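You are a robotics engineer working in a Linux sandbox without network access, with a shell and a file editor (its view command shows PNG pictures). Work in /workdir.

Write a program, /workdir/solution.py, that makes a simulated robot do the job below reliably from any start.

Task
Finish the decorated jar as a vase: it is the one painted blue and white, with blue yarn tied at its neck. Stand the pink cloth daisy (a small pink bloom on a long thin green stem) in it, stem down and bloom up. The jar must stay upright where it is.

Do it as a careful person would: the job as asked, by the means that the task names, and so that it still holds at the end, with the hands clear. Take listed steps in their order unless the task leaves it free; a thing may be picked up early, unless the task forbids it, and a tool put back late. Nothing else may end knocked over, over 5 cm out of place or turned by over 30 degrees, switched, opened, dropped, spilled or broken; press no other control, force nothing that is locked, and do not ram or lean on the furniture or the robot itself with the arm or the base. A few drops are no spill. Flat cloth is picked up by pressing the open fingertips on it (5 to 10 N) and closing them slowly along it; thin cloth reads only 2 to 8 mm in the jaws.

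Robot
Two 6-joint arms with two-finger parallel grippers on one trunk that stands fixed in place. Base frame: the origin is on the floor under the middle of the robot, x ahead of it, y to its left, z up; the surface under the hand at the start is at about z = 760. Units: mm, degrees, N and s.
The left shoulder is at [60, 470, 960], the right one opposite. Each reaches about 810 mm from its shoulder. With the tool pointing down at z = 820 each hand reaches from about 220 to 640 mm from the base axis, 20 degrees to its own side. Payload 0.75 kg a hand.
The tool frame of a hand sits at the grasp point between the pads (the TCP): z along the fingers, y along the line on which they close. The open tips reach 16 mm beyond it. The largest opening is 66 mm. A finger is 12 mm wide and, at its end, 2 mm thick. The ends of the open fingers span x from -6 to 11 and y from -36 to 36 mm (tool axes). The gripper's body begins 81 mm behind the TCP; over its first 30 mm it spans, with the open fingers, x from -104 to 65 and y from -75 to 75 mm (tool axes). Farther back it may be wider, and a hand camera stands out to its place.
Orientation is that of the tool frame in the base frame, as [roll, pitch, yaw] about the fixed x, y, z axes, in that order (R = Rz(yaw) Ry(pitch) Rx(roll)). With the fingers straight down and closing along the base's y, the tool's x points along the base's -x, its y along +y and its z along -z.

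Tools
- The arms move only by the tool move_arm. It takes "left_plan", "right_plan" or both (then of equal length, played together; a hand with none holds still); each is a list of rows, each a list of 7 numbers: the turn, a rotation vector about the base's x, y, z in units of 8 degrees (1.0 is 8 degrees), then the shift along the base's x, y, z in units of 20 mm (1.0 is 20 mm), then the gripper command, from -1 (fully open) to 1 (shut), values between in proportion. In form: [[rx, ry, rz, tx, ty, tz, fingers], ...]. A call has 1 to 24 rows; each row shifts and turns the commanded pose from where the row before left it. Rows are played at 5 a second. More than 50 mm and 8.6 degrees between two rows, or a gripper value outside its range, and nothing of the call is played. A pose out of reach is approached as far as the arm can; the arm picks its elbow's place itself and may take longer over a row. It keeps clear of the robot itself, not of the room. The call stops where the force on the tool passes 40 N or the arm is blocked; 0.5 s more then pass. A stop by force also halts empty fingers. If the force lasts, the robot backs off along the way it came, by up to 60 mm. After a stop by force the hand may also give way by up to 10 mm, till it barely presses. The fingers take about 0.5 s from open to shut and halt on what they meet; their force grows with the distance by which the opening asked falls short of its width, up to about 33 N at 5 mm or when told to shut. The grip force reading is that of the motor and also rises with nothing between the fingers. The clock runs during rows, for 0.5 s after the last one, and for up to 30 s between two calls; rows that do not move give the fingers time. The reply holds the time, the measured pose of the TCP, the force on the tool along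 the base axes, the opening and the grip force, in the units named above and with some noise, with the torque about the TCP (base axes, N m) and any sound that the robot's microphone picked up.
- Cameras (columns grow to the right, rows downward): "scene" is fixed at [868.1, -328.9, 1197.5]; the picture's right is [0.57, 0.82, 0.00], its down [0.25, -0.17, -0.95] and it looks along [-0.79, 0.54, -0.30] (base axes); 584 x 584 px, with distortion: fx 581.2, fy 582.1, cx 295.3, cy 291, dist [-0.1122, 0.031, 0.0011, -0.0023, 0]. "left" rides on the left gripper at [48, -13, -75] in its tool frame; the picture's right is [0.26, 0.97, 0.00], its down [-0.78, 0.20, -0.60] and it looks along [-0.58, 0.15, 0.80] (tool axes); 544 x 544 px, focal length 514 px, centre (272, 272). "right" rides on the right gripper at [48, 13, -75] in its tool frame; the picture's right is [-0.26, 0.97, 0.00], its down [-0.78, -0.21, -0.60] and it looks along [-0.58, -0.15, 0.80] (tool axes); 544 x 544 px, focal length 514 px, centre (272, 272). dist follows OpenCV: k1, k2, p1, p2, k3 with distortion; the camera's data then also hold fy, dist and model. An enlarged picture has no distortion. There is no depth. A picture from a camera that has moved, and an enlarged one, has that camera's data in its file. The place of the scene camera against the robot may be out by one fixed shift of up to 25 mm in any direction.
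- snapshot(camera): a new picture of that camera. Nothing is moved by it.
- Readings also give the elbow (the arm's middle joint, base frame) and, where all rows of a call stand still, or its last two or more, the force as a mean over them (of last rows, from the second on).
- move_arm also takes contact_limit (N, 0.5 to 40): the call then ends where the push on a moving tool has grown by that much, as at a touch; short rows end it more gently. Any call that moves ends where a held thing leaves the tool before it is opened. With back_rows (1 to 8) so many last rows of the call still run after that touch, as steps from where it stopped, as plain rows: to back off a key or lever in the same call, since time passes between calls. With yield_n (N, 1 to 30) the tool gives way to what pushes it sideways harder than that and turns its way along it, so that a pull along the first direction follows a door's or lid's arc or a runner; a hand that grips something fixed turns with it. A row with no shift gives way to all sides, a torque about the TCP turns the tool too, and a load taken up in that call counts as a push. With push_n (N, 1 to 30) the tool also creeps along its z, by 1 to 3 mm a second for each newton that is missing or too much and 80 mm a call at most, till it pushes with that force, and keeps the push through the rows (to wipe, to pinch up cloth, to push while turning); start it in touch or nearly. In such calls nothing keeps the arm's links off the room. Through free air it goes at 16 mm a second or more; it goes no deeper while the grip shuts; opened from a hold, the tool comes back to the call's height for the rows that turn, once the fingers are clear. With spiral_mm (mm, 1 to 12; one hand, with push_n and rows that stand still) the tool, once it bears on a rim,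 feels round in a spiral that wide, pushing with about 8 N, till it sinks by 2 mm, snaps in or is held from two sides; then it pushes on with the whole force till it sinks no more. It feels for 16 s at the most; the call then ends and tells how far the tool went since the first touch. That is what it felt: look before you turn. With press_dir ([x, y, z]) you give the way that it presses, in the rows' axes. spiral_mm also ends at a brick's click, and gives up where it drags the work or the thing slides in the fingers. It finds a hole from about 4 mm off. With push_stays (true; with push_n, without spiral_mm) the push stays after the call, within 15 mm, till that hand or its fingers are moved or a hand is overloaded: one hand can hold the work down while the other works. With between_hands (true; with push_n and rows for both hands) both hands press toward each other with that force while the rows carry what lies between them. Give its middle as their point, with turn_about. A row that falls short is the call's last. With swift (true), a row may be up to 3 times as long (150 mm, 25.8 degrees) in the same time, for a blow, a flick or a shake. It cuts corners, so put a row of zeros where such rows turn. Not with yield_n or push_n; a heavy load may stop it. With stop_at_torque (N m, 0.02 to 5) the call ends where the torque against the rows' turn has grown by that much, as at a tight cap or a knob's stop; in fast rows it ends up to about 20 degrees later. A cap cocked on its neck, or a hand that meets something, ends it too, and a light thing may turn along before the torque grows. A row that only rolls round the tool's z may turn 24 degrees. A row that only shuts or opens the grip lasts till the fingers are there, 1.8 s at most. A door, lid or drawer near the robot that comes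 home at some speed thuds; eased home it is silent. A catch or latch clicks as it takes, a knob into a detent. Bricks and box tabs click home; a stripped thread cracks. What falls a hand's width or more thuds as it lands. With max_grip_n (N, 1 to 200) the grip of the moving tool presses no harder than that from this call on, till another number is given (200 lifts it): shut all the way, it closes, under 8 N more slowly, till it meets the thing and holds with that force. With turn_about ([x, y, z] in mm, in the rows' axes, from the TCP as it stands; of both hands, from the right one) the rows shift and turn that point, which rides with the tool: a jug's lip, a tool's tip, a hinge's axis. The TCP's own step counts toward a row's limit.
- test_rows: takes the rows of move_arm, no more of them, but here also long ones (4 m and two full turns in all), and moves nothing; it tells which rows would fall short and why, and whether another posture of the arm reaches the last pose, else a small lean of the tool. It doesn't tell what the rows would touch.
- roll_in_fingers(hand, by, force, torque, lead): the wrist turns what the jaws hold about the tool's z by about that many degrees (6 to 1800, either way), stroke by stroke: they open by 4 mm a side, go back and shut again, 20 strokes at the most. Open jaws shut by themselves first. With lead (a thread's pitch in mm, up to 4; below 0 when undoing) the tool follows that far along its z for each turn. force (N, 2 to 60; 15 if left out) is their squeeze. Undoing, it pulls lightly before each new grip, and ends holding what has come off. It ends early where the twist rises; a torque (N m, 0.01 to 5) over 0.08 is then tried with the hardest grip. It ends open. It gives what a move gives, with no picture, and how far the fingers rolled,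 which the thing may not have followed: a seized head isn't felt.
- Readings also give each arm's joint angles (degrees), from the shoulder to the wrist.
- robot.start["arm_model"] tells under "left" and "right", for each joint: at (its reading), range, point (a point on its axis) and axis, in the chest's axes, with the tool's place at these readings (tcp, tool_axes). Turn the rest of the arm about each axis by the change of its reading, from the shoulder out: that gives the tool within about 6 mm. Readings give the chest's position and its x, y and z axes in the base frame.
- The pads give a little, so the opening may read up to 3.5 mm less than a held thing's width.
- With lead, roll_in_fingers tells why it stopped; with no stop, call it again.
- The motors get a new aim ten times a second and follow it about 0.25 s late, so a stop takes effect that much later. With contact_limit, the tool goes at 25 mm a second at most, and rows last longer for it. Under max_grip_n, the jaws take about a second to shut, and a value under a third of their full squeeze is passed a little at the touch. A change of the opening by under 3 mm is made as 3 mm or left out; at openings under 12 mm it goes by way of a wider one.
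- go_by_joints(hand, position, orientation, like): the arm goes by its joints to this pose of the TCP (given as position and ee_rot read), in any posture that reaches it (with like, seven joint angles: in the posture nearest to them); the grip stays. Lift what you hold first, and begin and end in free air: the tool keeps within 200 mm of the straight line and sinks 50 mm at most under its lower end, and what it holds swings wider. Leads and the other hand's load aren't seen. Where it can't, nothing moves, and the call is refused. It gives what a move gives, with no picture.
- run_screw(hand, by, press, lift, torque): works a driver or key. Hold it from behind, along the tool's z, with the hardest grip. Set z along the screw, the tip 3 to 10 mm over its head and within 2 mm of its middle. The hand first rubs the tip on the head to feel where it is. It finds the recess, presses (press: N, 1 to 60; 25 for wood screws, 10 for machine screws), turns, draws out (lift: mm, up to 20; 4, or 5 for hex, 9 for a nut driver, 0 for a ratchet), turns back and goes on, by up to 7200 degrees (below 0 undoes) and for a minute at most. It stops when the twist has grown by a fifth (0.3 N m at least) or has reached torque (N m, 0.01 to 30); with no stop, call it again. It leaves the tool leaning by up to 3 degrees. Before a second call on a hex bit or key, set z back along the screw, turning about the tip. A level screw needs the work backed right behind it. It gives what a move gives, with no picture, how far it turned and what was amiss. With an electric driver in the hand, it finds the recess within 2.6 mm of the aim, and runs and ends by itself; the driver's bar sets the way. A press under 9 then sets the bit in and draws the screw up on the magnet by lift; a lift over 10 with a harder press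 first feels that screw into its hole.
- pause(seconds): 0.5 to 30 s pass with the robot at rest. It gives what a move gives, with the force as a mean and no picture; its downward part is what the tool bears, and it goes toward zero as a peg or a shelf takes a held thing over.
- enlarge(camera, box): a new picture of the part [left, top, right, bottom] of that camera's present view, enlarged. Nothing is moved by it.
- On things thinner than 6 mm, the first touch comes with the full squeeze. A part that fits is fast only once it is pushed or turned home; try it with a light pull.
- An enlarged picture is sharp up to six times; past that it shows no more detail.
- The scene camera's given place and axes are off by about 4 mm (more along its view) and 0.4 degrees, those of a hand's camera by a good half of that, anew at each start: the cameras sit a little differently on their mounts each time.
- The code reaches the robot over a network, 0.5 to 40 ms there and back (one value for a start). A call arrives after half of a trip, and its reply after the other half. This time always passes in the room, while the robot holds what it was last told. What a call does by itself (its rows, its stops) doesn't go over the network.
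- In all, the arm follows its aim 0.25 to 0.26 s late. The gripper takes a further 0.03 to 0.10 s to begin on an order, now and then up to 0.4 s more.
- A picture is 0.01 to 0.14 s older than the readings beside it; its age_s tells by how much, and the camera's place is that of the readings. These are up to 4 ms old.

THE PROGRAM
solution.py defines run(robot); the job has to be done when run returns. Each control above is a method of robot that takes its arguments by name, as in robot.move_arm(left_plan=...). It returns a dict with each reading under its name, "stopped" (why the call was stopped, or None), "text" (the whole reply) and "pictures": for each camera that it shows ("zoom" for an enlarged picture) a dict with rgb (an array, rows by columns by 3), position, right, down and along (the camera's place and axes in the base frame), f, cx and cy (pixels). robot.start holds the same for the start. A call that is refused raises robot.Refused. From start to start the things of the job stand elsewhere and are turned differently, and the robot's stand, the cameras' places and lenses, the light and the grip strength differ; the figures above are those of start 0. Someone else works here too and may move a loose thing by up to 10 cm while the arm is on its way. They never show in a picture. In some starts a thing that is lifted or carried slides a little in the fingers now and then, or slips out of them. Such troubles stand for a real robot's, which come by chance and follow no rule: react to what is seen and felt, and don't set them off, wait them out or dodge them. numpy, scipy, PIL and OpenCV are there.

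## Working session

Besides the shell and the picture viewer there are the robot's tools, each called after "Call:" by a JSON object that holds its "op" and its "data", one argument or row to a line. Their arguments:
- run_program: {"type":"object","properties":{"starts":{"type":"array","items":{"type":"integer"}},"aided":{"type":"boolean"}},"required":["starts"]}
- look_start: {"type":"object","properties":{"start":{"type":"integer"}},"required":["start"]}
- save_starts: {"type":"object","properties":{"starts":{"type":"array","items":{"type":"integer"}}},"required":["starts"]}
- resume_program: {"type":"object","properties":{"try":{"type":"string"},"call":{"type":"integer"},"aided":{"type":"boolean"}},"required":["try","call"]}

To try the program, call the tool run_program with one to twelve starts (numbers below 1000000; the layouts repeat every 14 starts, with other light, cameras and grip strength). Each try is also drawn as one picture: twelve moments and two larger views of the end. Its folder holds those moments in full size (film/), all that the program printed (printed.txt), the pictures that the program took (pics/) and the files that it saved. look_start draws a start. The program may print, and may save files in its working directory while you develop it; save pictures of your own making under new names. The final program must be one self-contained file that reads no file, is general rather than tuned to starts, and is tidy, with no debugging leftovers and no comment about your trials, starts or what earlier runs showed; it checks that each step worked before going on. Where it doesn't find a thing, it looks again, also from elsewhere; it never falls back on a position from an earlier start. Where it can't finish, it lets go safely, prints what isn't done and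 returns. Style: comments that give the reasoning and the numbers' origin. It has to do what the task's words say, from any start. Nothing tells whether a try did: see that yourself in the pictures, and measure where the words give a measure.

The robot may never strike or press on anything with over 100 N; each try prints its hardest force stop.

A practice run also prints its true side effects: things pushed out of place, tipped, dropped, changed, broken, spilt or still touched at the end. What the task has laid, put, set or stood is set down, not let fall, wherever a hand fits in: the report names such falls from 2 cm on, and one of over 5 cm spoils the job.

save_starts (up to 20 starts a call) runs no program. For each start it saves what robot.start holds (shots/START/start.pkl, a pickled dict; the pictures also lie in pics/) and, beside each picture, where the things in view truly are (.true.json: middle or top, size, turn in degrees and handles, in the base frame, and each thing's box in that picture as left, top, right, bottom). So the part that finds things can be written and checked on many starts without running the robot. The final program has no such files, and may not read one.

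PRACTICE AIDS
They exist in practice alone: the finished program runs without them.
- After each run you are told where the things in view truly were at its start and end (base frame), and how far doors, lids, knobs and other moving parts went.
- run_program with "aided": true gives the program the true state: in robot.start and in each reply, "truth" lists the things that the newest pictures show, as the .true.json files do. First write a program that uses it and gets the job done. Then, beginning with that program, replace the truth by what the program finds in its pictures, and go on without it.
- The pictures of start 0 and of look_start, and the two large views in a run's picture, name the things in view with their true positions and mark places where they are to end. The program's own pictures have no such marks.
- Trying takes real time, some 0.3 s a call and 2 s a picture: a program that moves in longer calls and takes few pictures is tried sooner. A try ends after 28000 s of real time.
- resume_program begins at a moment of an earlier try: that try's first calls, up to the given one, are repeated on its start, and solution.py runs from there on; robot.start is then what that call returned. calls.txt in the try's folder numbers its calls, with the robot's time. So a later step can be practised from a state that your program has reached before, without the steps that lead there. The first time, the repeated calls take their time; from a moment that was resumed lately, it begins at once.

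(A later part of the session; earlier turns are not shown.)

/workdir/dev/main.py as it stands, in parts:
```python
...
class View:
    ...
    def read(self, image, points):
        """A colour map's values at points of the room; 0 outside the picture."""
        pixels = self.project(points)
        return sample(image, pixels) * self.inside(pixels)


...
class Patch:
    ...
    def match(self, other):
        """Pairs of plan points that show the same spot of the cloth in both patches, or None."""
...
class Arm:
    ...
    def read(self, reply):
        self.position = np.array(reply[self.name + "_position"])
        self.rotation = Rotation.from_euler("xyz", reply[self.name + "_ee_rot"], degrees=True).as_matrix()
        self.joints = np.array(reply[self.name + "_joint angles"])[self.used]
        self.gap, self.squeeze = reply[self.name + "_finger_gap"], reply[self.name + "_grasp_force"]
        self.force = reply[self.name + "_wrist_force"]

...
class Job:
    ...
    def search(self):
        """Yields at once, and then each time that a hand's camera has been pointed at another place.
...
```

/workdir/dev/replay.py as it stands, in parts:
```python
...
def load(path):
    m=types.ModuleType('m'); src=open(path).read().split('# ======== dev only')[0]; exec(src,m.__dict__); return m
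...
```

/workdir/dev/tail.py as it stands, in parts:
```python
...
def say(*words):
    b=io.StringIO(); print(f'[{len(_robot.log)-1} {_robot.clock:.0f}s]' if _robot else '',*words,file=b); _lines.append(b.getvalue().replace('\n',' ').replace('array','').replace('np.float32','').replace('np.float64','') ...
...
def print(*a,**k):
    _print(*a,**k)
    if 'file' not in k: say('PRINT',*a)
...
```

Call:
{"op": "run_program", "data": {
  "starts": [812,813,814,815,816,817,818,819,820,821,822,823]
}}

```text
start 812: the program ran to its end; ended at 74 s after 80 calls; force stops 0; side effects: none; picture: runs/055_start812/film.png
truly, at the start (base frame, mm): cloth daisy middle [455.0, 115.0, 781.0], turned 91.0 degrees; leaf-patterned jar middle [405.0, -64.0, 827.0], turned -32.0 degrees; banding wheel head middle [630.0, 320.0, 814.0], turned to -0.0 degrees (shut 0.0, open 360.0)
truly, at the end (base frame, mm): cloth daisy middle [405.0, -65.0, 869.0], turned -36.0 degrees; leaf-patterned jar middle [405.0, -64.0, 827.0], turned -32.0 degrees
truly, parts that move: banding wheel head turns from 0 (shut) to 360 (open) degrees: -0 at the start, -0 to -0 on the way, -0 at the end
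The daisy stands in the jar.
cpu 8

start 813: the program ran to its end; ended at 85 s after 89 calls; force stops 0; side effects: none; picture: runs/055_start813/film.png
truly, at the start (base frame, mm): cloth daisy middle [405.0, 232.0, 781.0], turned -93.0 degrees; leaf-patterned jar middle [536.0, -87.0, 827.0], turned 67.0 degrees; banding wheel head middle [630.0, 320.0, 814.0], turned to -0.0 degrees (shut 0.0, open 360.0); banding wheel middle [630.0, 320.0, 781.0], turned -90.0 degrees; square glass jar middle [565.0, 495.0, 822.0], turned -90.0 degrees
truly, at the end (base frame, mm): cloth daisy middle [530.0, -90.0, 868.0], turned -61.0 degrees; leaf-patterned jar middle [536.0, -87.0, 827.0], turned 67.0 degrees; length of yarn middle [592.0, -238.0, 767.0]; banding wheel head middle [630.0, 320.0, 814.0], turned to -0.0 degrees (shut 0.0, open 360.0); banding wheel middle [630.0, 320.0, 781.0], turned -90.0 degrees
truly, parts that move: banding wheel head turns from 0 (shut) to 360 (open) degrees: -0 at the start, -0 to -0 on the way, -0 at the end
The daisy stands in the jar.
cpu 10

start 814: the program ran to its end; ended at 85 s after 100 calls; force stops 0; side effects: none; picture: runs/055_start814/film.png
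truly, at the start (base frame, mm): cloth daisy middle [216.0, -702.0, 781.0], turned -162.0 degrees; leaf-patterned jar middle [34.0, -927.0, 827.0], turned 44.0 degrees
truly, at the end (base frame, mm): cloth daisy middle [33.0, -931.0, 868.0], turned -167.0 degrees; leaf-patterned jar middle [34.0, -927.0, 827.0], turned 44.0 degrees; length of yarn middle [26.0, -1088.0, 767.0]; banding wheel head middle [420.0, -1030.0, 814.0], turned to -0.0 degrees (shut 0.0, open 360.0); banding wheel middle [420.0, -1030.0, 781.0], turned 180.0 degrees; blue paint pot lid middle [345.0, -1205.0, 818.0], turned -170.0 degrees
truly, parts that move: banding wheel head turns from 0 (shut) to 360 (open) degrees: -0 at the start, -0 to -0 on the way, -0 at the end
Trouble: the daisy is no longer where it was seen
The daisy stands in the jar.
cpu 11

start 815: the program ran to its end; ended at 75 s after 82 calls; force stops 0; side effects: none; picture: runs/055_start815/film.png
truly, at the start (base frame, mm): cloth daisy middle [390.0, 196.0, 780.0], turned -137.0 degrees; leaf-patterned jar middle [545.0, 79.0, 827.0], turned 99.0 degrees; length of yarn middle [465.0, 102.0, 767.0]; banding wheel head middle [630.0, 520.0, 814.0], turned to -0.0 degrees (shut 0.0, open 360.0)
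truly, at the end (base frame, mm): cloth daisy middle [540.0, 76.0, 869.0], turned -76.0 degrees; leaf-patterned jar middle [545.0, 79.0, 827.0], turned 99.0 degrees; length of yarn middle [465.0, 102.0, 767.0]; banding wheel head middle [630.0, 520.0, 814.0], turned to -0.0 degrees (shut 0.0, open 360.0)
truly, parts that move: banding wheel head turns from 0 (shut) to 360 (open) degrees: -0 at the start, -0 to -0 on the way, -0 at the end; leaf punch lever turns from 0 (shut) to 14 (open) degrees: -0 at the start, -0 to -0 on the way, -0 at the end
The daisy stands in the jar.
cpu 9

start 816: the program ran to its end; ended at 65 s after 74 calls; force stops 0; side effects: none; picture: runs/055_start816/film.png
truly, at the start (base frame, mm): cloth daisy middle [406.0, 242.0, 781.0], turned -35.0 degrees; leaf-patterned jar middle [411.0, -44.0, 827.0], turned 176.0 degrees; length of yarn middle [536.0, 59.0, 767.0]
truly, at the end (base frame, mm): cloth daisy middle [409.0, -46.0, 869.0], turned -88.0 degrees; leaf-patterned jar middle [411.0, -44.0, 827.0], turned 176.0 degrees; length of yarn middle [536.0, 59.0, 767.0]
truly, parts that move: banding wheel head turns from 0 (shut) to 360 (open) degrees: -0 at the start, -0 to -0 on the way, -0 at the end
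The daisy stands in the jar.
cpu 8

start 817: the program ran to its end; ended at 73 s after 78 calls; force stops 0; side effects: none; picture: runs/055_start817/film.png
truly, at the start (base frame, mm): cloth daisy middle [377.0, 164.0, 781.0], turned -150.0 degrees; leaf-patterned jar middle [488.0, -59.0, 827.0], turned -97.0 degrees; length of yarn middle [396.0, 74.0, 752.0]
truly, at the end (base frame, mm): cloth daisy middle [483.0, -60.0, 869.0], turned -72.0 degrees; leaf-patterned jar middle [488.0, -59.0, 827.0], turned -97.0 degrees; length of yarn middle [396.0, 74.0, 752.0]
truly, parts that move: banding wheel head turns from 0 (shut) to 360 (open) degrees: -0 at the start, -0 to -0 on the way, -0 at the end
The daisy stands in the jar.
cpu 8

start 818: the program ran to its end; ended at 77 s after 95 calls; force stops 0; side effects: none; picture: runs/055_start818/film.png
truly, at the start (base frame, mm): cloth daisy middle [498.0, 105.0, 781.0], turned 75.0 degrees; leaf-patterned jar middle [458.0, -85.0, 827.0], turned 63.0 degrees
truly, at the end (base frame, mm): cloth daisy middle [457.0, -87.0, 869.0], turned -25.0 degrees; leaf-patterned jar middle [458.0, -85.0, 827.0], turned 63.0 degrees; length of yarn middle [487.0, -241.0, 708.0]
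truly, parts that move: banding wheel head turns from 0 (shut) to 360 (open) degrees: -0 at the start, -0 to -0 on the way, -0 at the end
The daisy stands in the jar.
cpu 10

start 819: the program ran to its end; ended at 79 s after 92 calls; force stops 0; side effects: none; picture: runs/055_start819/film.png
truly, at the start (base frame, mm): cloth daisy middle [419.0, 75.0, 781.0], turned 98.0 degrees; leaf-patterned jar middle [443.0, -114.0, 827.0], turned 1.0 degrees; length of yarn middle [327.0, -226.0, 767.0]
truly, at the end (base frame, mm): cloth daisy middle [439.0, -118.0, 868.0], turned -29.0 degrees; leaf-patterned jar middle [443.0, -114.0, 827.0], turned 1.0 degrees; length of yarn middle [327.0, -226.0, 767.0]
truly, parts that move: banding wheel head turns from 0 (shut) to 360 (open) degrees: -0 at the start, -0 to -0 on the way, -0 at the end
The daisy stands in the jar.
cpu 9

start 820: the program ran to its end; ended at 86 s after 83 calls; force stops 0; side effects: none; picture: runs/055_start820/film.png
truly, at the start (base frame, mm): cloth daisy middle [459.0, 78.0, 781.0], turned 7.0 degrees; leaf-patterned jar middle [489.0, -51.0, 827.0], turned 152.0 degrees
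truly, at the end (base frame, mm): cloth daisy middle [490.0, -53.0, 869.0], turned -23.0 degrees; leaf-patterned jar middle [489.0, -51.0, 827.0], turned 152.0 degrees; length of yarn middle [618.0, -169.0, 768.0]
truly, parts that move: banding wheel head turns from 0 (shut) to 360 (open) degrees: -0 at the start, -0 to -0 on the way, -0 at the end
The daisy stands in the jar.
cpu 12

start 821: the program ran to its end; ended at 69 s after 78 calls; force stops 0; side effects: none; picture: runs/055_start821/film.png
truly, at the start (base frame, mm): cloth daisy middle [333.0, 88.0, 781.0], turned -72.0 degrees; leaf-patterned jar middle [460.0, -29.0, 827.0], turned -79.0 degrees; length of yarn middle [328.0, 66.0, 764.0]
truly, at the end (base frame, mm): cloth daisy middle [460.0, -31.0, 869.0], turned -6.0 degrees; leaf-patterned jar middle [460.0, -29.0, 827.0], turned -79.0 degrees; length of yarn middle [327.0, 65.0, 763.0]
truly, parts that move: banding wheel head turns from 0 (shut) to 360 (open) degrees: -0 at the start, -0 to -0 on the way, -0 at the end
The daisy stands in the jar.
cpu 11

start 822: the program ran to its end; ended at 73 s after 76 calls; force stops 0; side effects: none; picture: runs/055_start822/film.png
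truly, at the start (base frame, mm): cloth daisy middle [370.0, 248.0, 781.0], turned -93.0 degrees; leaf-patterned jar middle [473.0, -84.0, 827.0], turned -82.0 degrees; length of yarn middle [358.0, 28.0, 710.0]
truly, at the end (base frame, mm): cloth daisy middle [473.0, -84.0, 869.0], turned -21.0 degrees; leaf-patterned jar middle [473.0, -84.0, 827.0], turned -82.0 degrees; length of yarn middle [358.0, 28.0, 710.0]
truly, parts that move: banding wheel head turns from 0 (shut) to 360 (open) degrees: -0 at the start, -0 to -0 on the way, -0 at the end
The daisy stands in the jar.
cpu 8

start 823: the program ran to its end; ended at 87 s after 97 calls; force stops 0; side effects: none; picture: runs/055_start823/film.png
truly, at the start (base frame, mm): cloth daisy middle [443.0, 162.0, 781.0], turned -106.0 degrees; leaf-patterned jar middle [503.0, -88.0, 827.0], turned -121.0 degrees; length of yarn middle [468.0, 69.0, 762.0]
truly, at the end (base frame, mm): cloth daisy middle [500.0, -91.0, 868.0], turned -61.0 degrees; leaf-patterned jar middle [503.0, -88.0, 827.0], turned -121.0 degrees; length of yarn middle [468.0, 69.0, 762.0]; banding wheel head middle [680.0, 270.0, 814.0], turned to -0.0 degrees (shut 0.0, open 360.0)
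truly, parts that move: banding wheel head turns from 0 (shut) to 360 (open) degrees: -0 at the start, -0 to -0 on the way, -0 at the end
The daisy stands in the jar.
cpu 11
```

```bash
cd /workdir && python3 dev/audit.py 55; for r in 050_start552 052_start707 054_start747 054_start761; do echo $r; grep -A40 "fingers 1.0" runs/$r/say.txt | grep -E "bloom|held tip|traces|aim" | cut -c1-170 | sed -n 2,14p; done; python3 - <<'EOF'
import glob,re,numpy as np
v=[]
for f in sorted(glob.glob('/workdir/runs/05*/say.txt')):
    L=open(f).read().split('\n')
    for i,l in enumerate(L):
        if 'held tip' in l:
            z=float(re.search(r'held tip \[(.*?)\]',l).group(1).split()[2])
            if 154<z<166: v.append((float(re.search(r'bloom ([-\d.]+)',L[i-1]).group(1)),f[14:-8]))
print(sorted(v)[:12],len(v))
EOF
```

```text
055_start814 L2 the daisy is no longer where it was seen
055_start817 L5 bloomfit 0.22
055_start819 L7 bloomfit 0.0
12 runs
050_start552
[47 44s]     traces ['s', 'r'] [('r', 134, 160), ('s', 66, 160)] spread 76 
[47 44s]     bloom 0.0 slid 0.0 
[47 44s]   held tip [-13.5 -11.  207.9] moved [[ -7.3  11.5  -0.1]  [-18.4  -7.    0.8]] tilt 5.8 swing 6 rimgap 35 
[57 50s]     traces ['s', 'r'] [('r', 128, 160), ('s', 66, 160)] spread 76 
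[57 50s]     bloom 0.61 slid -7.3 
[57 50s]   held tip [ -1.5   4.1 151.9] moved [[ 3.3  1.3 -7.3]  [-1.3  3.8 -7.2]] tilt 1.6 swing 6 rimgap 33 
[67 56s]     traces ['s', 'r'] [('r', 128, 160), ('s', 79, 160)] spread 77 
[67 56s]     bloom 0.55 slid 1.0 
[67 56s]   held tip [ -2.4   1.1 157.4] moved [[-0.1 -0.7  1. ]  [-1.6  1.3  1. ]] tilt 1.1 swing 6 rimgap 32 
[76 62s]     traces ['s', 'r'] [('r', 119, 141), ('s', 61, 141)] spread 77 
[76 62s]     bloom 0.58 slid -2.9 
[76 62s]   held tip [  0.4   3.9 104.7] moved [[ 2.4  2.4 -3. ]  [ 0.7  2.8 -2.9]] tilt 0.6 swing 6 rimgap 31 
[84 66s]     traces ['s', 'r'] [('r', 70, 88)] spread 0 
052_start707
[53 51s]     traces ['s', 'r'] [('r', 160, 160), ('s', 110, 160)] spread 87 
[53 51s]     bloom 0.0 slid 0.0 
[53 51s]   held tip [-15.8   0.2 208. ] moved [[  0.2   8.5  -0.1]  [-12.5  -1.    0.8]] tilt 6.4 swing 4 rimgap 32 
[61 55s]     traces ['s', 'r'] [('r', 151, 160), ('s', 86, 160)] spread 87 
[61 55s]     bloom 0.56 slid -10.4 
[61 55s]   held tip [ -2.7   4.9 149.8] moved [[  0.8   1.4 -10.4]  [  0.5   3.8 -10.4]] tilt 0.5 swing 4 rimgap 32 
[69 58s]     traces ['s', 'r'] [('r', 151, 160), ('s', 94, 160)] spread 86 
[69 58s]     bloom 0.53 slid 1.1 
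[69 58s]   held tip [  1.6  -0.6 159.8] moved [[ 0.9  0.   1.1]  [-0.3 -0.5  1.1]] tilt 0.4 swing 4 rimgap 31 
[77 63s]     traces ['s', 'r'] [('r', 121, 144), ('s', 78, 144)] spread 87 
[77 63s]     bloom 0.58 slid -3.0 
[77 63s]   held tip [  1.4   4.  108.2] moved [[-0.3  1.2 -3. ]  [ 0.6  3.5 -3. ]] tilt 0.8 swing 4 rimgap 31 
[84 66s]     traces ['s', 'r'] [('r', 84, 90), ('s', 25, 90)] spread 87 
054_start747
[47 45s]     traces ['s', 'r'] [('s', 152, 160), ('r', 137, 160)] spread 70 
[47 45s]     bloom 0.0 slid 0.0 
[47 45s]   held tip [  0.9   3.6 206.4] moved [[ 5.8  9.9 -0.1]  [-2.3  6.8 -0.1]] tilt 2.0 swing 2 rimgap 35 
[56 50s]     traces ['s', 'r'] [('s', 149, 160), ('r', 130, 160)] spread 70 
[56 50s]     bloom 0.44 slid 3.0 
[56 50s]   held tip [  0.3  -0.1 159.4] moved [[0.9 0.  3. ]  [0.5 1.  3. ]] tilt 0.2 swing 2 rimgap 34 
[63 55s]     traces ['s', 'r'] [('s', 123, 142), ('r', 115, 142)] spread 70 
[63 55s]     bloom 0.58 slid -3.3 
[63 55s]   held tip [  1.4   2.7 105.3] moved [[-0.6 -0.6 -3.3]  [ 0.4  1.5 -3.2]] tilt 0.8 swing 2 rimgap 34 
[69 58s]     traces ['s', 'r'] [('r', 72, 89), ('s', 66, 89)] spread 70 
[69 58s]     bloom 0.49 slid 1.3 
[69 58s]   held tip [-3.7  0.3 56.9] moved [[ 2.2  0.4  1.3]  [-1.2  0.4  1.3]] tilt 0.9 swing 3 rimgap 34 
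[79 70s]     traces ['s', 'r'] [('r', 60, 60), ('s', 55, 60)] spread 87 
054_start761
[51 46s]     traces ['s', 'r'] [('r', 141, 160), ('s', 133, 160)] spread 84 
[51 46s]     bloom 0.0 slid 0.0 
[51 46s]   held tip [  0.2   9.6 207. ] moved [[10.1 15.9 -0.5]  [-1.9 14.5 -0.1]] tilt 3.3 swing 3 rimgap 34 
[61 52s]     traces ['s', 'r'] [('r', 139, 160), ('s', 122, 160)] spread 84 
[61 52s]     bloom 0.44 slid 3.5 
[61 52s]   held tip [  1.3   0.1 163.3] moved [[-1.8 -0.1  3.4]  [ 0.7  0.9  3.5]] tilt 1.0 swing 2 rimgap 34 
[69 57s]     traces ['s', 'r'] [('r', 111, 141), ('s', 89, 141)] spread 85 
[69 57s]     bloom 0.57 slid -3.0 
[69 57s]   held tip [ -1.8  -0.7 105. ] moved [[ 2.1  0.4 -3. ]  [ 0.3  0.2 -3. ]] tilt 0.9 swing 3 rimgap 34 
[76 60s]     traces ['s', 'r'] [('r', 75, 90), ('s', 33, 90)] spread 85 
[76 60s]     bloom 0.64 slid -1.6 
[76 60s]   held tip [-0.6  1.  55.3] moved [[ 1.6  0.7 -1.6]  [-2.1 -0.  -1.6]] tilt 0.8 swing 4 rimgap 34 
[86 73s]     traces ['s', 'r'] [('r', 60, 60), ('s', 49, 60)] spread 80 
[(0.38, '054_start768'), (0.39, '050_start650'), (0.4, '050_start650'), (0.4, '051_start6'), (0.4, '055_start812'), (0.4, '055_start817'), (0.41, '051_start1'), (0.41, '051_start6'), (0.42, '051_start7'), (0.43, '052_start709'), (0.43, '053_start717'), (0.44, '050_start678')] 82
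```

```bash
cd /workdir && python3 - <<'EOF'
import pickle,numpy as np,cv2,re
rows=[]
for r in ('050_start552','052_start707','054_start747','055_start819'):
    log=pickle.load(open(f'runs/{r}/log.pkl','rb'))
    idx=[int(re.match(r'\[(\d+)',l).group(1)) for l in open(f'runs/{r}/say.txt') if 'held tip' in l][:2]
    ims=[]
    for i in idx:
        j=i
        while log[j][0]!='pause': j-=1
        for k in range(j+1,j+3):
            pic=list(log[k][2]['pictures'].values())[0]
            ims.append(cv2.resize(pic['rgb'][...,::-1],(400,400)))
    rows.append(np.hstack(ims))
cv2.imwrite('tmp/a.png',np.vstack(rows))
EOF
```

```text
(no output)
```

View /workdir/tmp/a.png

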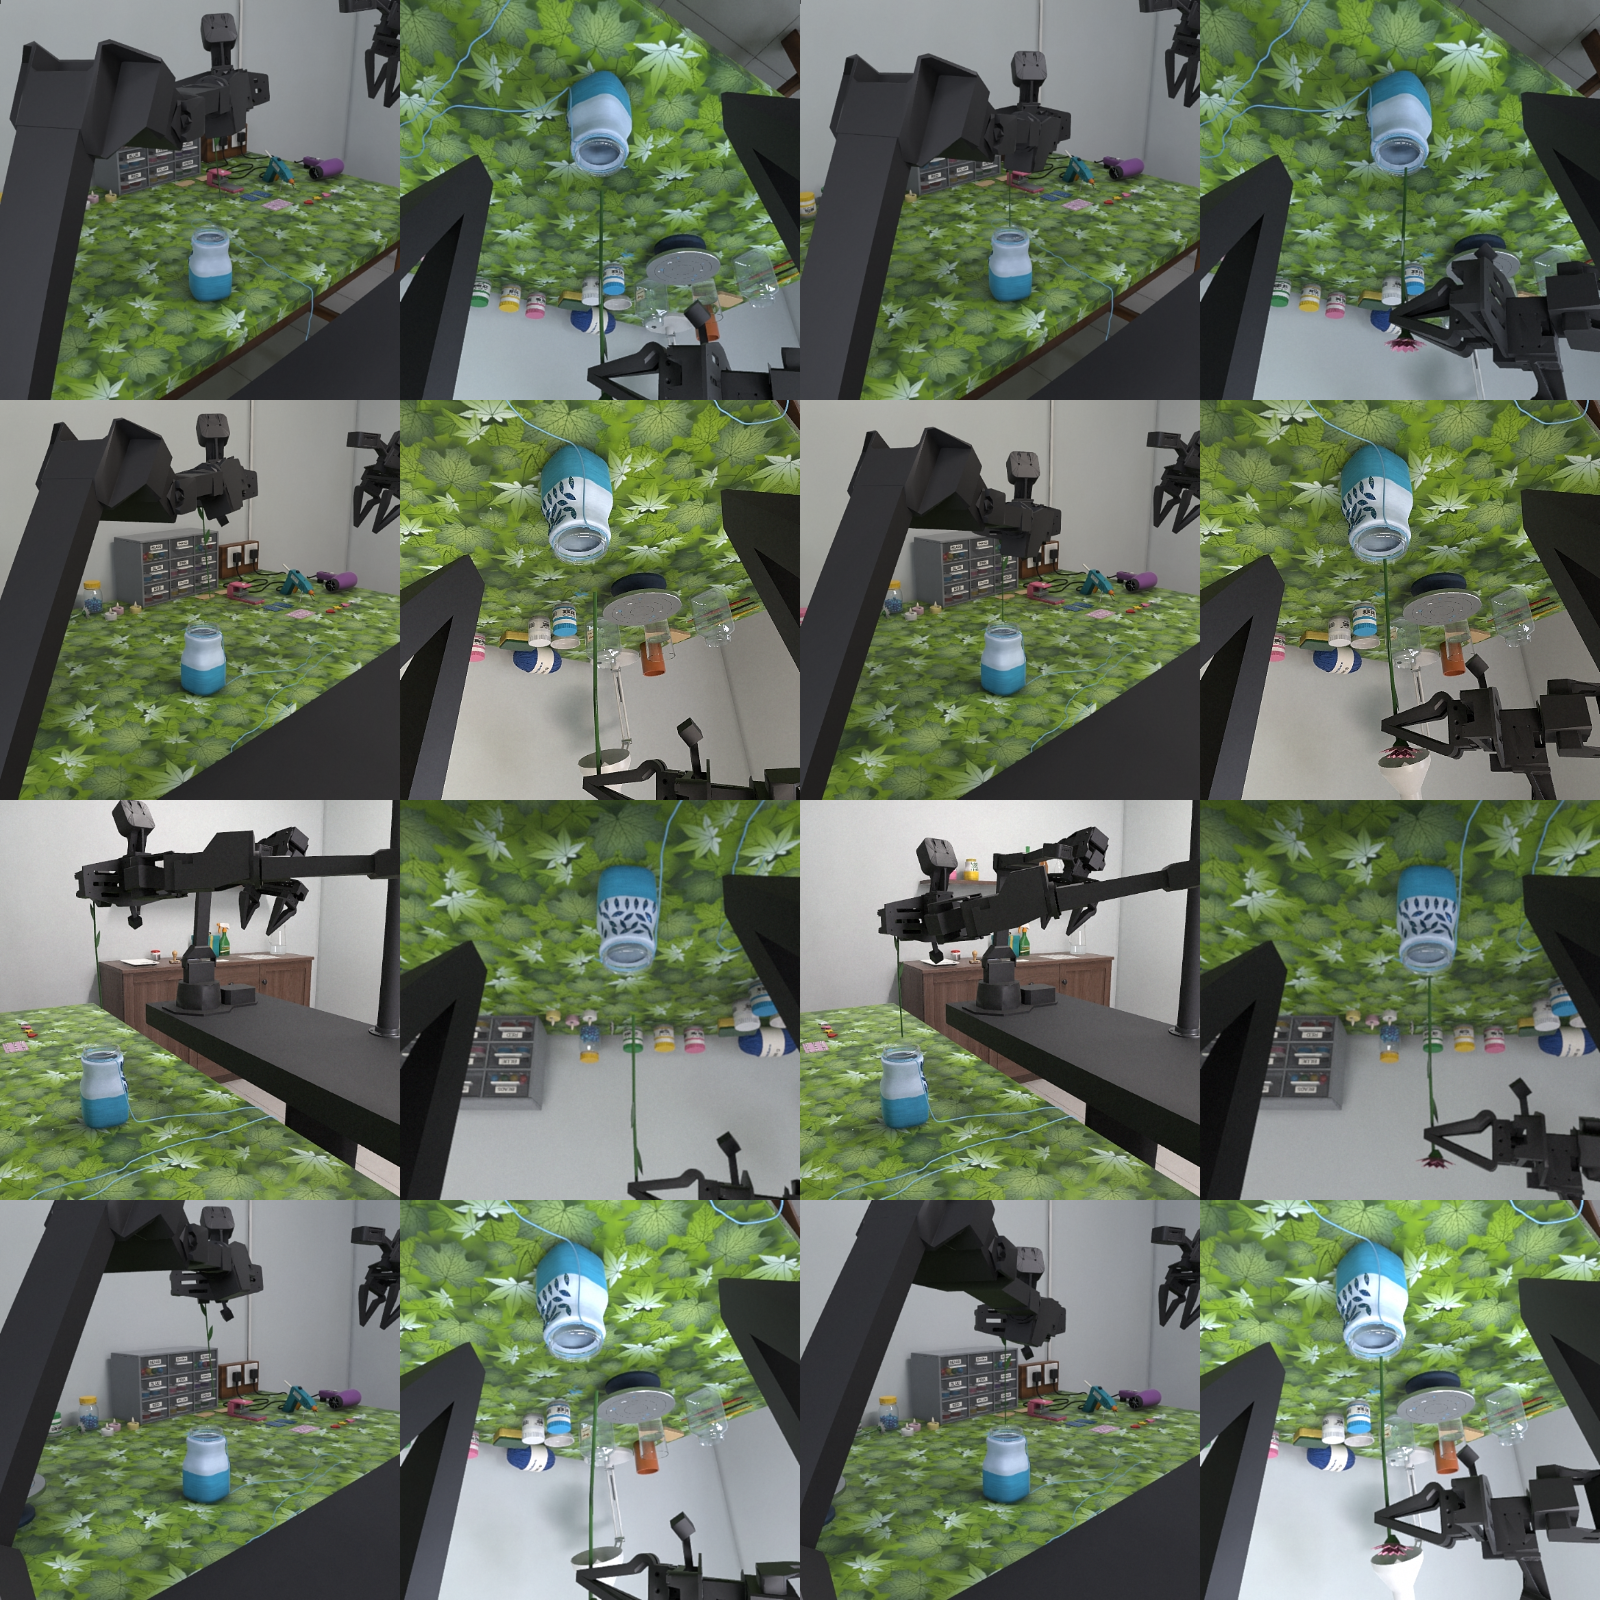

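```bash
cd /workdir && ls && ls dev && cat dev/build.sh && wc -l dev/p1.py dev/p2.py dev/p3.py dev/main.py solution.py && ls runs | tail -5
```

```text
__pycache__
dev
pics
runs
shots
solution.py
start0
tmp
audit.py
build.sh
c_follow.py
collect.py
e_cover.py
e_cover2.py
e_far.py
e_follow.py
e_fz.py
e_grip.py
e_height.py
e_j.py
e_jar.py
e_land.py
e_lead.py
e_mc.py
e_mc2.py
e_reach.py
e_view.py
ev.py
ev2.py
final_028.py
final_035.py
geo.py
h_along.py
h_drop.py
h_grasps.py
h_holds.py
h_jam.py
h_relay.py
h_roll.py
h_search.py
h_stands.py
h_unjam.py
holds.py
last_full.py
lib.py
m2.py
m3.py
main.py
main_v1.py
main_v2.py
main_v4.py
mont.py
p1.py
p1_v4.bak
p2.py
p2_v3.bak
p2_v4.bak
p3.py
p3_v3.bak
p3_v4.bak
part_arm.py
part_collect.py
part_find.py
part_plan.py
part_view.py
rd.py
replay.py
s.sh
t1.py
t2.py
t3.py
t4.py
t5.py
t6.py
t7.py
t8.py
t9.py
tail.py
v_jar.py
#!/bin/bash
# build.sh [final|hookfile]
cd /workdir
cat dev/p1.py dev/p2.py dev/p3.py > dev/main.py
if [ "$1" = final ]; then cp dev/main.py solution.py
elif [ -n "$1" ]; then (cat dev/main.py; sed "/^#HOOK/r $1" dev/tail.py) > solution.py
else cat dev/main.py dev/tail.py > solution.py; fi
python -m py_compile solution.py && awk 'length>120{print FILENAME": "FNR": "length}' dev/main.py
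python -m pyflakes dev/main.py 2>/dev/null
wc -l dev/main.py
   600 dev/p1.py
   390 dev/p2.py
   490 dev/p3.py
  1480 dev/main.py
  1538 solution.py
  4498 total
055_start819
055_start820
055_start821
055_start822
055_start823
```

```bash
cd /workdir && sed -n 1,330p dev/main.py
```

```text
"""Stands the pink cloth daisy in the blue and white jar.

The arms are soft and their readings are some degrees off, so nothing is placed by readings alone:

1. The print of the table cloth ties all pictures together and gives the true pose of each camera and hand.
2. The jar is found by its two colours, the daisy as a pink spot with a straight green stem running from it.
3. One hand pinches the stem just under the bloom and turns level, so that the stem hangs plumb.
4. The scene camera and the other hand's camera guide the stem through the mouth and down to the jar's floor.
5. The hand opens and draws back, and the cameras check that the daisy stands.

A step that fails raises Trouble; the hand backs out and the job goes on from what is then seen.
Units are mm and degrees, places are in the base frame, and a pose is (position, rotation matrix).
"""
import itertools
from collections import Counter, namedtuple

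import cv2
import numpy as np
from scipy.optimize import least_squares
from scipy.spatial.transform import Rotation

UP = np.array([0.0, 0.0, 1.0])
TABLE_Z = 760.0  # Given with the task.

# Measured sizes of the two things. The jar is 81 mm square with round corners; its radius is taken over the corners.
JAR_HEIGHT, JAR_RADIUS, JAR_FLOOR, MOUTH_RADIUS = 135.0, 44.0, 8.0, 28.0
DAISY_LENGTH, BLOOM_RADIUS, STEM_RADIUS = 215.0, 21.0, 1.7
LYING_Z = TABLE_Z + 19.5  # A lying daisy rests on its petals and its tip: this is the middle of its bloom.
STANDING_Z = TABLE_Z + 205  # The same for a daisy that leans in the jar by the 20 to 25 degrees that the mouth allows.

# Gripper commands. Ajar (43 mm) leaves the bloom in sight; narrow (20 mm) keeps yarn beside the stem out of the pinch.
OPEN, AJAR, NARROW, SHUT = -1.0, -0.3, 0.4, 1.0
SQUEEZE = 15  # N: plenty for a few grams, and half of what the fingers can do.
# Tool axes, from the gripper's description. The stem is pinched in the middle of the fingers' width and 9 mm from
# their ends, so that the ends pass over any yarn that lies under a daisy propped up by its bloom.
PINCH = np.array([2.5, 0.0, 7.0])
FINGERTIPS = np.array([[x, y, 16.0] for x in (-6, 11) for y in (-11, 11)])
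# Balls (x, y, z, radius) that cover the wrist, the gripper's body, its camera and the open fingers, in tool axes.
HAND_BALLS = np.array([
    [0, 0, -200, 42], [0, 0, -150, 42], [0, 0, -100, 30], [0, 52, -98, 28], [0, -52, -98, 28],
    [-78, 0, -104, 33], [-42, 0, -118, 26], [48, 0, -85, 20],
    [0, 42, -58, 26], [0, -42, -58, 26], [0, 34, -24, 16], [0, -34, -24, 16]], float)
# The robot's own stand, measured: the box of the plank that carries the arms, and the pole behind it.
PLANK = np.array([[-290.0, -630.0, 770.0], [165.0, 630.0, 840.0]])
POLE = np.array([-250.0, 0.0])

HOVER = 80.0  # Height over the grasp where the arm's swings begin and end; joint friction eats up to 20 mm of it.
LEAN = 8.0  # The daisy is let go leaning away from the hand, so that it tips away from the fingers.
RETREAT = 110.0  # Takes the fingers past the bloom whichever way it leans: 70 mm of lean, its radius and a margin.


class Trouble(Exception):
    """A step did not work."""


# ---------------------------------------------------------------- geometry

def unit(v):
    return v / np.linalg.norm(v, axis=-1, keepdims=True)


def flat(v):
    """The horizontal direction of v."""
    return unit(v * np.array([1.0, 1.0, 0.0]))


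def turn(axis, degrees):
    """Rotation matrix (or a stack of them) about a unit axis."""
    return Rotation.from_rotvec(np.multiply.outer(np.radians(degrees), axis)).as_matrix()


def level(degrees):
    """Horizontal unit vector(s) with this heading."""
    a = np.radians(degrees)
    return np.stack([np.cos(a), np.sin(a), np.zeros_like(a)], -1)


def angle_about(axis, a, b):
    """Signed angle that turns a towards b about the axis."""
    return np.degrees(np.arctan2(axis @ np.cross(a, b), a @ b - (a @ axis) * (b @ axis)))


def angle_between(a, b):
    return np.degrees(np.arctan2(np.linalg.norm(np.cross(a, b)), a @ b))


def acute(a, b):
    """The angle between two lines, 0 to 90 degrees."""
    return 90 - abs(90 - angle_between(a, b))


def align(a, b):
    """Smallest rotation that takes the unit vector a to b."""
    return turn(unit(np.cross(a, b) + 1e-12), angle_between(a, b))


def distance(a, b):
    return np.linalg.norm(a - b, axis=-1)


def ramp(value, low, high):
    """0 below low, 1 above high, and linear between them."""
    return np.clip((value - low) / (high - low), 0, 1)


def square_grid(steps):
    """All horizontal offsets with x and y taken from the steps."""
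    return np.stack(np.meshgrid(steps, steps, 0.0), -1).reshape(-1, 3)


class Rod:
    """The daisy's axis: the middle of the bloom's top, and the unit vector from the stem's tip towards it."""

    def __init__(self, top, axis):
        self.top, self.axis = np.asarray(top, float), unit(np.asarray(axis, float))

    @classmethod
    def resting(cls, top, heading):
        """With the tip on the table."""
        top = np.r_[top[:2], max(top[2], TABLE_Z + STEM_RADIUS)]
        rise = min((top[2] - TABLE_Z - STEM_RADIUS) / DAISY_LENGTH, 0.85)
        return cls(top, np.sqrt(1 - rise ** 2) * level(heading) + rise * UP)

    @property
    def tip(self):
        return self.at(DAISY_LENGTH)

    def at(self, from_top):
        return self.top - np.multiply.outer(from_top, self.axis)

    def at_height(self, z):
        return self.top + self.axis * (z - self.top[2]) / self.axis[2]

    def ends(self):
        return self.at([0, DAISY_LENGTH])

    def turned(self, from_top, axis):
        """Swung about one of its points into this direction."""
        return Rod(self.at(from_top) + from_top * axis, axis)

    def placed(self, position, rotation):
        """From the axes of a tool at this pose to the base frame."""
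        return Rod(position + rotation @ self.top, rotation @ self.axis)

    def held_by(self, position, rotation):
        """From the base frame to the axes of a tool at this pose."""
        return Rod((self.top - position) @ rotation, self.axis @ rotation)


# ---------------------------------------------------------------- cameras

def camera_pose(picture):
    axes = np.column_stack([picture["right"], picture["down"], picture["along"]])
    return np.array(picture["position"], float), Rotation.from_matrix(axes).as_matrix()


def sample(image, pixels):
    """Interpolated values of an image at an array of pixel places."""
    grid = pixels.reshape(-1, pixels.shape[-2], 2).astype(np.float32)
    values = cv2.remap(image, grid, None, cv2.INTER_LINEAR, borderMode=cv2.BORDER_REPLICATE)
    return values.reshape(pixels.shape[:-1] + image.shape[2:])


class Station:
    """One placing of a camera, with the error of its given pose: a turn (degrees) about a pivot, and a shift (mm)."""

    def __init__(self, name, pivot, error=np.zeros(6)):
        self.name, self.pivot, self.error = name, np.array(pivot, float), error
        self.matches = 0  # How many spots of the cloth tie it to other stations.

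    def correct(self, position, rotation, error=None):
        """The true pose of something that is read at this one."""
        error = self.error if error is None else error
        fix = cv2.Rodrigues(np.radians(error[:3]))[0]
        return self.pivot + fix @ (position - self.pivot) + error[3:], fix @ rotation

    def reading_for(self, position, rotation):
        """What the tool has to read to be truly at this pose; on a short way its error travels with it."""
        return position - self.error[3:], cv2.Rodrigues(np.radians(self.error[:3]))[0].T @ rotation


class View:
    """A picture with its camera model and its colour maps (0 to 1)."""

    def __init__(self, picture, station):
        self.station, self.given = station, camera_pose(picture)
        self.focal = np.array([picture["f"], picture.get("fy", picture["f"])])
        self.centre = np.array([picture["cx"], picture["cy"]]) - 0.5
        self.dist = np.array(picture.get("dist", np.zeros(5)), float)
        self.size = np.array(picture["rgb"].shape[1::-1])
        # Differences of logarithms are colour ratios, which stay the same in light and shade. The ramps lie between
        # each thing's colour and the cloth's, with about 0.1 to spare for a camera's colour cast.
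        self.log = np.log(picture["rgb"].astype(np.float32) + 8)
        red, green, blue = cv2.GaussianBlur(self.log, (0, 0), 0.8).transpose(2, 0, 1)
        self.pink = ramp(red - green, 0.15, 0.35) * ramp(blue - green + 0.15 * (red - green), -0.05, 0.08)
        self.blue = ramp(green - red, 0.3, 0.5) * ramp(blue - green, -0.12, 0.02)
        self.white = ramp(blue - green, -0.12, -0.02) * (1 - self.blue) * ramp(green - np.median(green), -0.9, -0.5)
        self.cloth = cv2.blur(ramp(2 * green - red - blue, 0.05, 0.25) * ramp(green - blue, 0.0, 0.1), (9, 9))
        # Green against red tells the stem from the cloth best; the other two channels vary more within the print.
        self.tint = np.dstack([green - red, 0.4 * (green - blue), 0.35 * green])

    @property
    def pose(self):
        return self.station.correct(*self.given)

    @property
    def eye(self):
        return self.pose[0]

    def project(self, points):
        eye, axes = self.pose
        local = (points - eye) @ axes
        spots = np.clip(local[..., :2] / np.maximum(local[..., 2:], 1e-3), -3, 3)
        if self.dist.any():
            k1, k2, p1, p2, k3 = self.dist
            x, y = spots[..., 0], spots[..., 1]
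            r2 = np.minimum(x * x + y * y, 1)  # The lens model holds in the picture only; far outside it folds back.
            gain = 1 + r2 * (k1 + r2 * (k2 + r2 * k3))
            spots = np.stack([x * gain + 2 * p1 * x * y + p2 * (r2 + 2 * x * x),
                              y * gain + p1 * (r2 + 2 * y * y) + 2 * p2 * x * y], -1)
        return spots * self.focal + self.centre

    def rays(self, pixels):
        spots = ((pixels - self.centre) / self.focal).reshape(-1, 1, 2)
        spots = cv2.undistortPoints(spots, np.eye(3), self.dist).reshape(-1, 2)
        return unit(np.c_[spots, np.ones(len(spots))] @ self.pose[1].T)

    def down_to(self, rays, z):
        """Where the rays reach this height; those that do not sink end far away."""
        return self.eye + rays * (z - self.eye[2]) / np.minimum(rays[..., 2:], -0.02)

    def scale(self, points):
        """Pixels per millimetre at these points."""
        eye, axes = self.pose
        return self.focal[0] / np.maximum((points - eye) @ axes[:, 2], 1.0)

    def inside(self, pixels):
        return ((pixels >= 0) & (pixels <= self.size - 1)).all(-1)

    def shows(self, points):
        return self.inside(self.project(points))

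    def read(self, image, points):
        """A colour map's values at points of the room; 0 outside the picture."""
        pixels = self.project(points)
        return sample(image, pixels) * self.inside(pixels)


def tied(views):
    """The views whose pose the cloth has confirmed, or all if there is none."""
    return [view for view in views if view.station.matches] or views


class Cloth:
    """A plan of where bare cloth has been seen, in cells of 25 mm as far out as the arms reach."""

    STEPS = np.arange(-1300, 1301, 25.0)
    CELLS = (TABLE_Z * UP + square_grid(STEPS)).reshape(len(STEPS), len(STEPS), 3)

    def __init__(self):
        self.bare = np.zeros(self.CELLS.shape[:2], np.float32)

    def add(self, view):
        self.bare[view.read(view.cloth, self.CELLS) > 0.6] = 1

    def places(self):
        return self.CELLS[::2, ::2][self.bare[::2, ::2] > 0]

    def is_bare_round(self, daisy):
        """Whether there is room for a lying daisy, and for open fingers beside it."""
        beside = np.outer([-35, 0, 35], unit(np.cross(UP, daisy.axis)))
        points = daisy.at(np.linspace(-30, DAISY_LENGTH + 10, 10))[:, None] + beside
        return sample(self.bare, (points[..., :2] - self.STEPS[0]) / 25).min() > 0.5


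def table_to_camera(position, rotation):
    """Homography from table points (x, y, 1) to directions in the camera."""
    return rotation.T @ np.column_stack([[1, 0, 0], [0, 1, 0], TABLE_Z * UP - position])


class Patch:
    """The cloth's print in one picture, as features of its plan view at 1 mm a pixel.

    Plan views look alike from all sides and need no turning or scaling to be compared.
    """

    def __init__(self, view):
        self.station, self.given = view.station, view.given
        self.drawn_by = table_to_camera(*view.pose)
        self.points, self.looks = np.zeros((0, 2)), None
        grid = np.stack(np.meshgrid(*[np.linspace(0, n - 1, 16) for n in view.size]), -1).reshape(-1, 2)
        ground = view.down_to(view.rays(grid), TABLE_Z)
        # Seen at less than 15 degrees (sine 1 / 3.8) the print is too smeared to be of use.
        ground = ground[distance(ground, view.eye) < 3.8 * (view.eye[2] - TABLE_Z), :2]
        if len(ground) < 8:
            return
        middle = np.median(ground, 0)
        low, high = np.maximum(ground.min(0), middle - 450), np.minimum(ground.max(0), middle + 450)
        x, y = np.meshgrid(np.arange(low[0], high[0] + 20), np.arange(low[1], high[1] + 20))
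        pixels = view.project(np.stack([x, y, np.full_like(x, TABLE_Z)], -1))
        blur = np.clip(0.3 * view.scale(np.r_[middle, TABLE_Z]), 0.3, 3)
        grey = sample(cv2.GaussianBlur(view.log[..., :2].mean(-1), (0, 0), blur), pixels)
        # Whatever is wider than a printed leaf's lobe is lighting and is taken out.
        grey = np.clip(128 + 130 * (grey - cv2.GaussianBlur(grey, (0, 0), 12)), 0, 255).astype(np.uint8)
        cloth = view.inside(pixels) & (cv2.GaussianBlur(sample(view.cloth, pixels), (0, 0), 5) > 0.3)
        sift = cv2.SIFT_create(contrastThreshold=0.02)
        found = sift.detect(grey, cv2.erode(cloth.astype(np.uint8), np.ones((9, 9))))
        found = sorted({k.pt: k for k in found if k.size < 16}.values(), key=lambda k: -k.response)[:1200]
        if len(found) >= 12:
            unturned = [cv2.KeyPoint(*k.pt, k.size, 0, k.response, k.octave) for k in found]
            found, self.looks = sift.compute(grey, unturned)
            self.points = np.array([k.pt for k in found]) + low

    def to_table(self, error=None):
        """Homography from the plan view as it was drawn to the table."""
        return np.linalg.solve(table_to_camera(*self.station.correct(*self.given, error)), self.drawn_by)

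    def placed(self):
        return cv2.perspectiveTransform(self.points[None], self.to_table())[0]

    def match(self, other):
        """Pairs of plan points that show the same spot of the cloth in both patches, or None."""
        # The print repeats, so only partners within what 6 degrees make at arm's length are considered.
        near = (distance(self.placed()[:, None], other.placed()) < 130).astype(np.uint8)
        pairs = [m for m in cv2.BFMatcher().knnMatch(self.looks, other.looks, 2, mask=near) if len(m) == 2]
        pairs = np.array([(a.queryIdx, a.trainIdx) for a, b in pairs if a.distance < 0.8 * b.distance])
        # Any 4 pairs fit a homography; 14 do not by chance.
        if len(pairs) < 14:
            return None
        mine, theirs = self.points[pairs[:, 0]], other.points[pairs[:, 1]]
```

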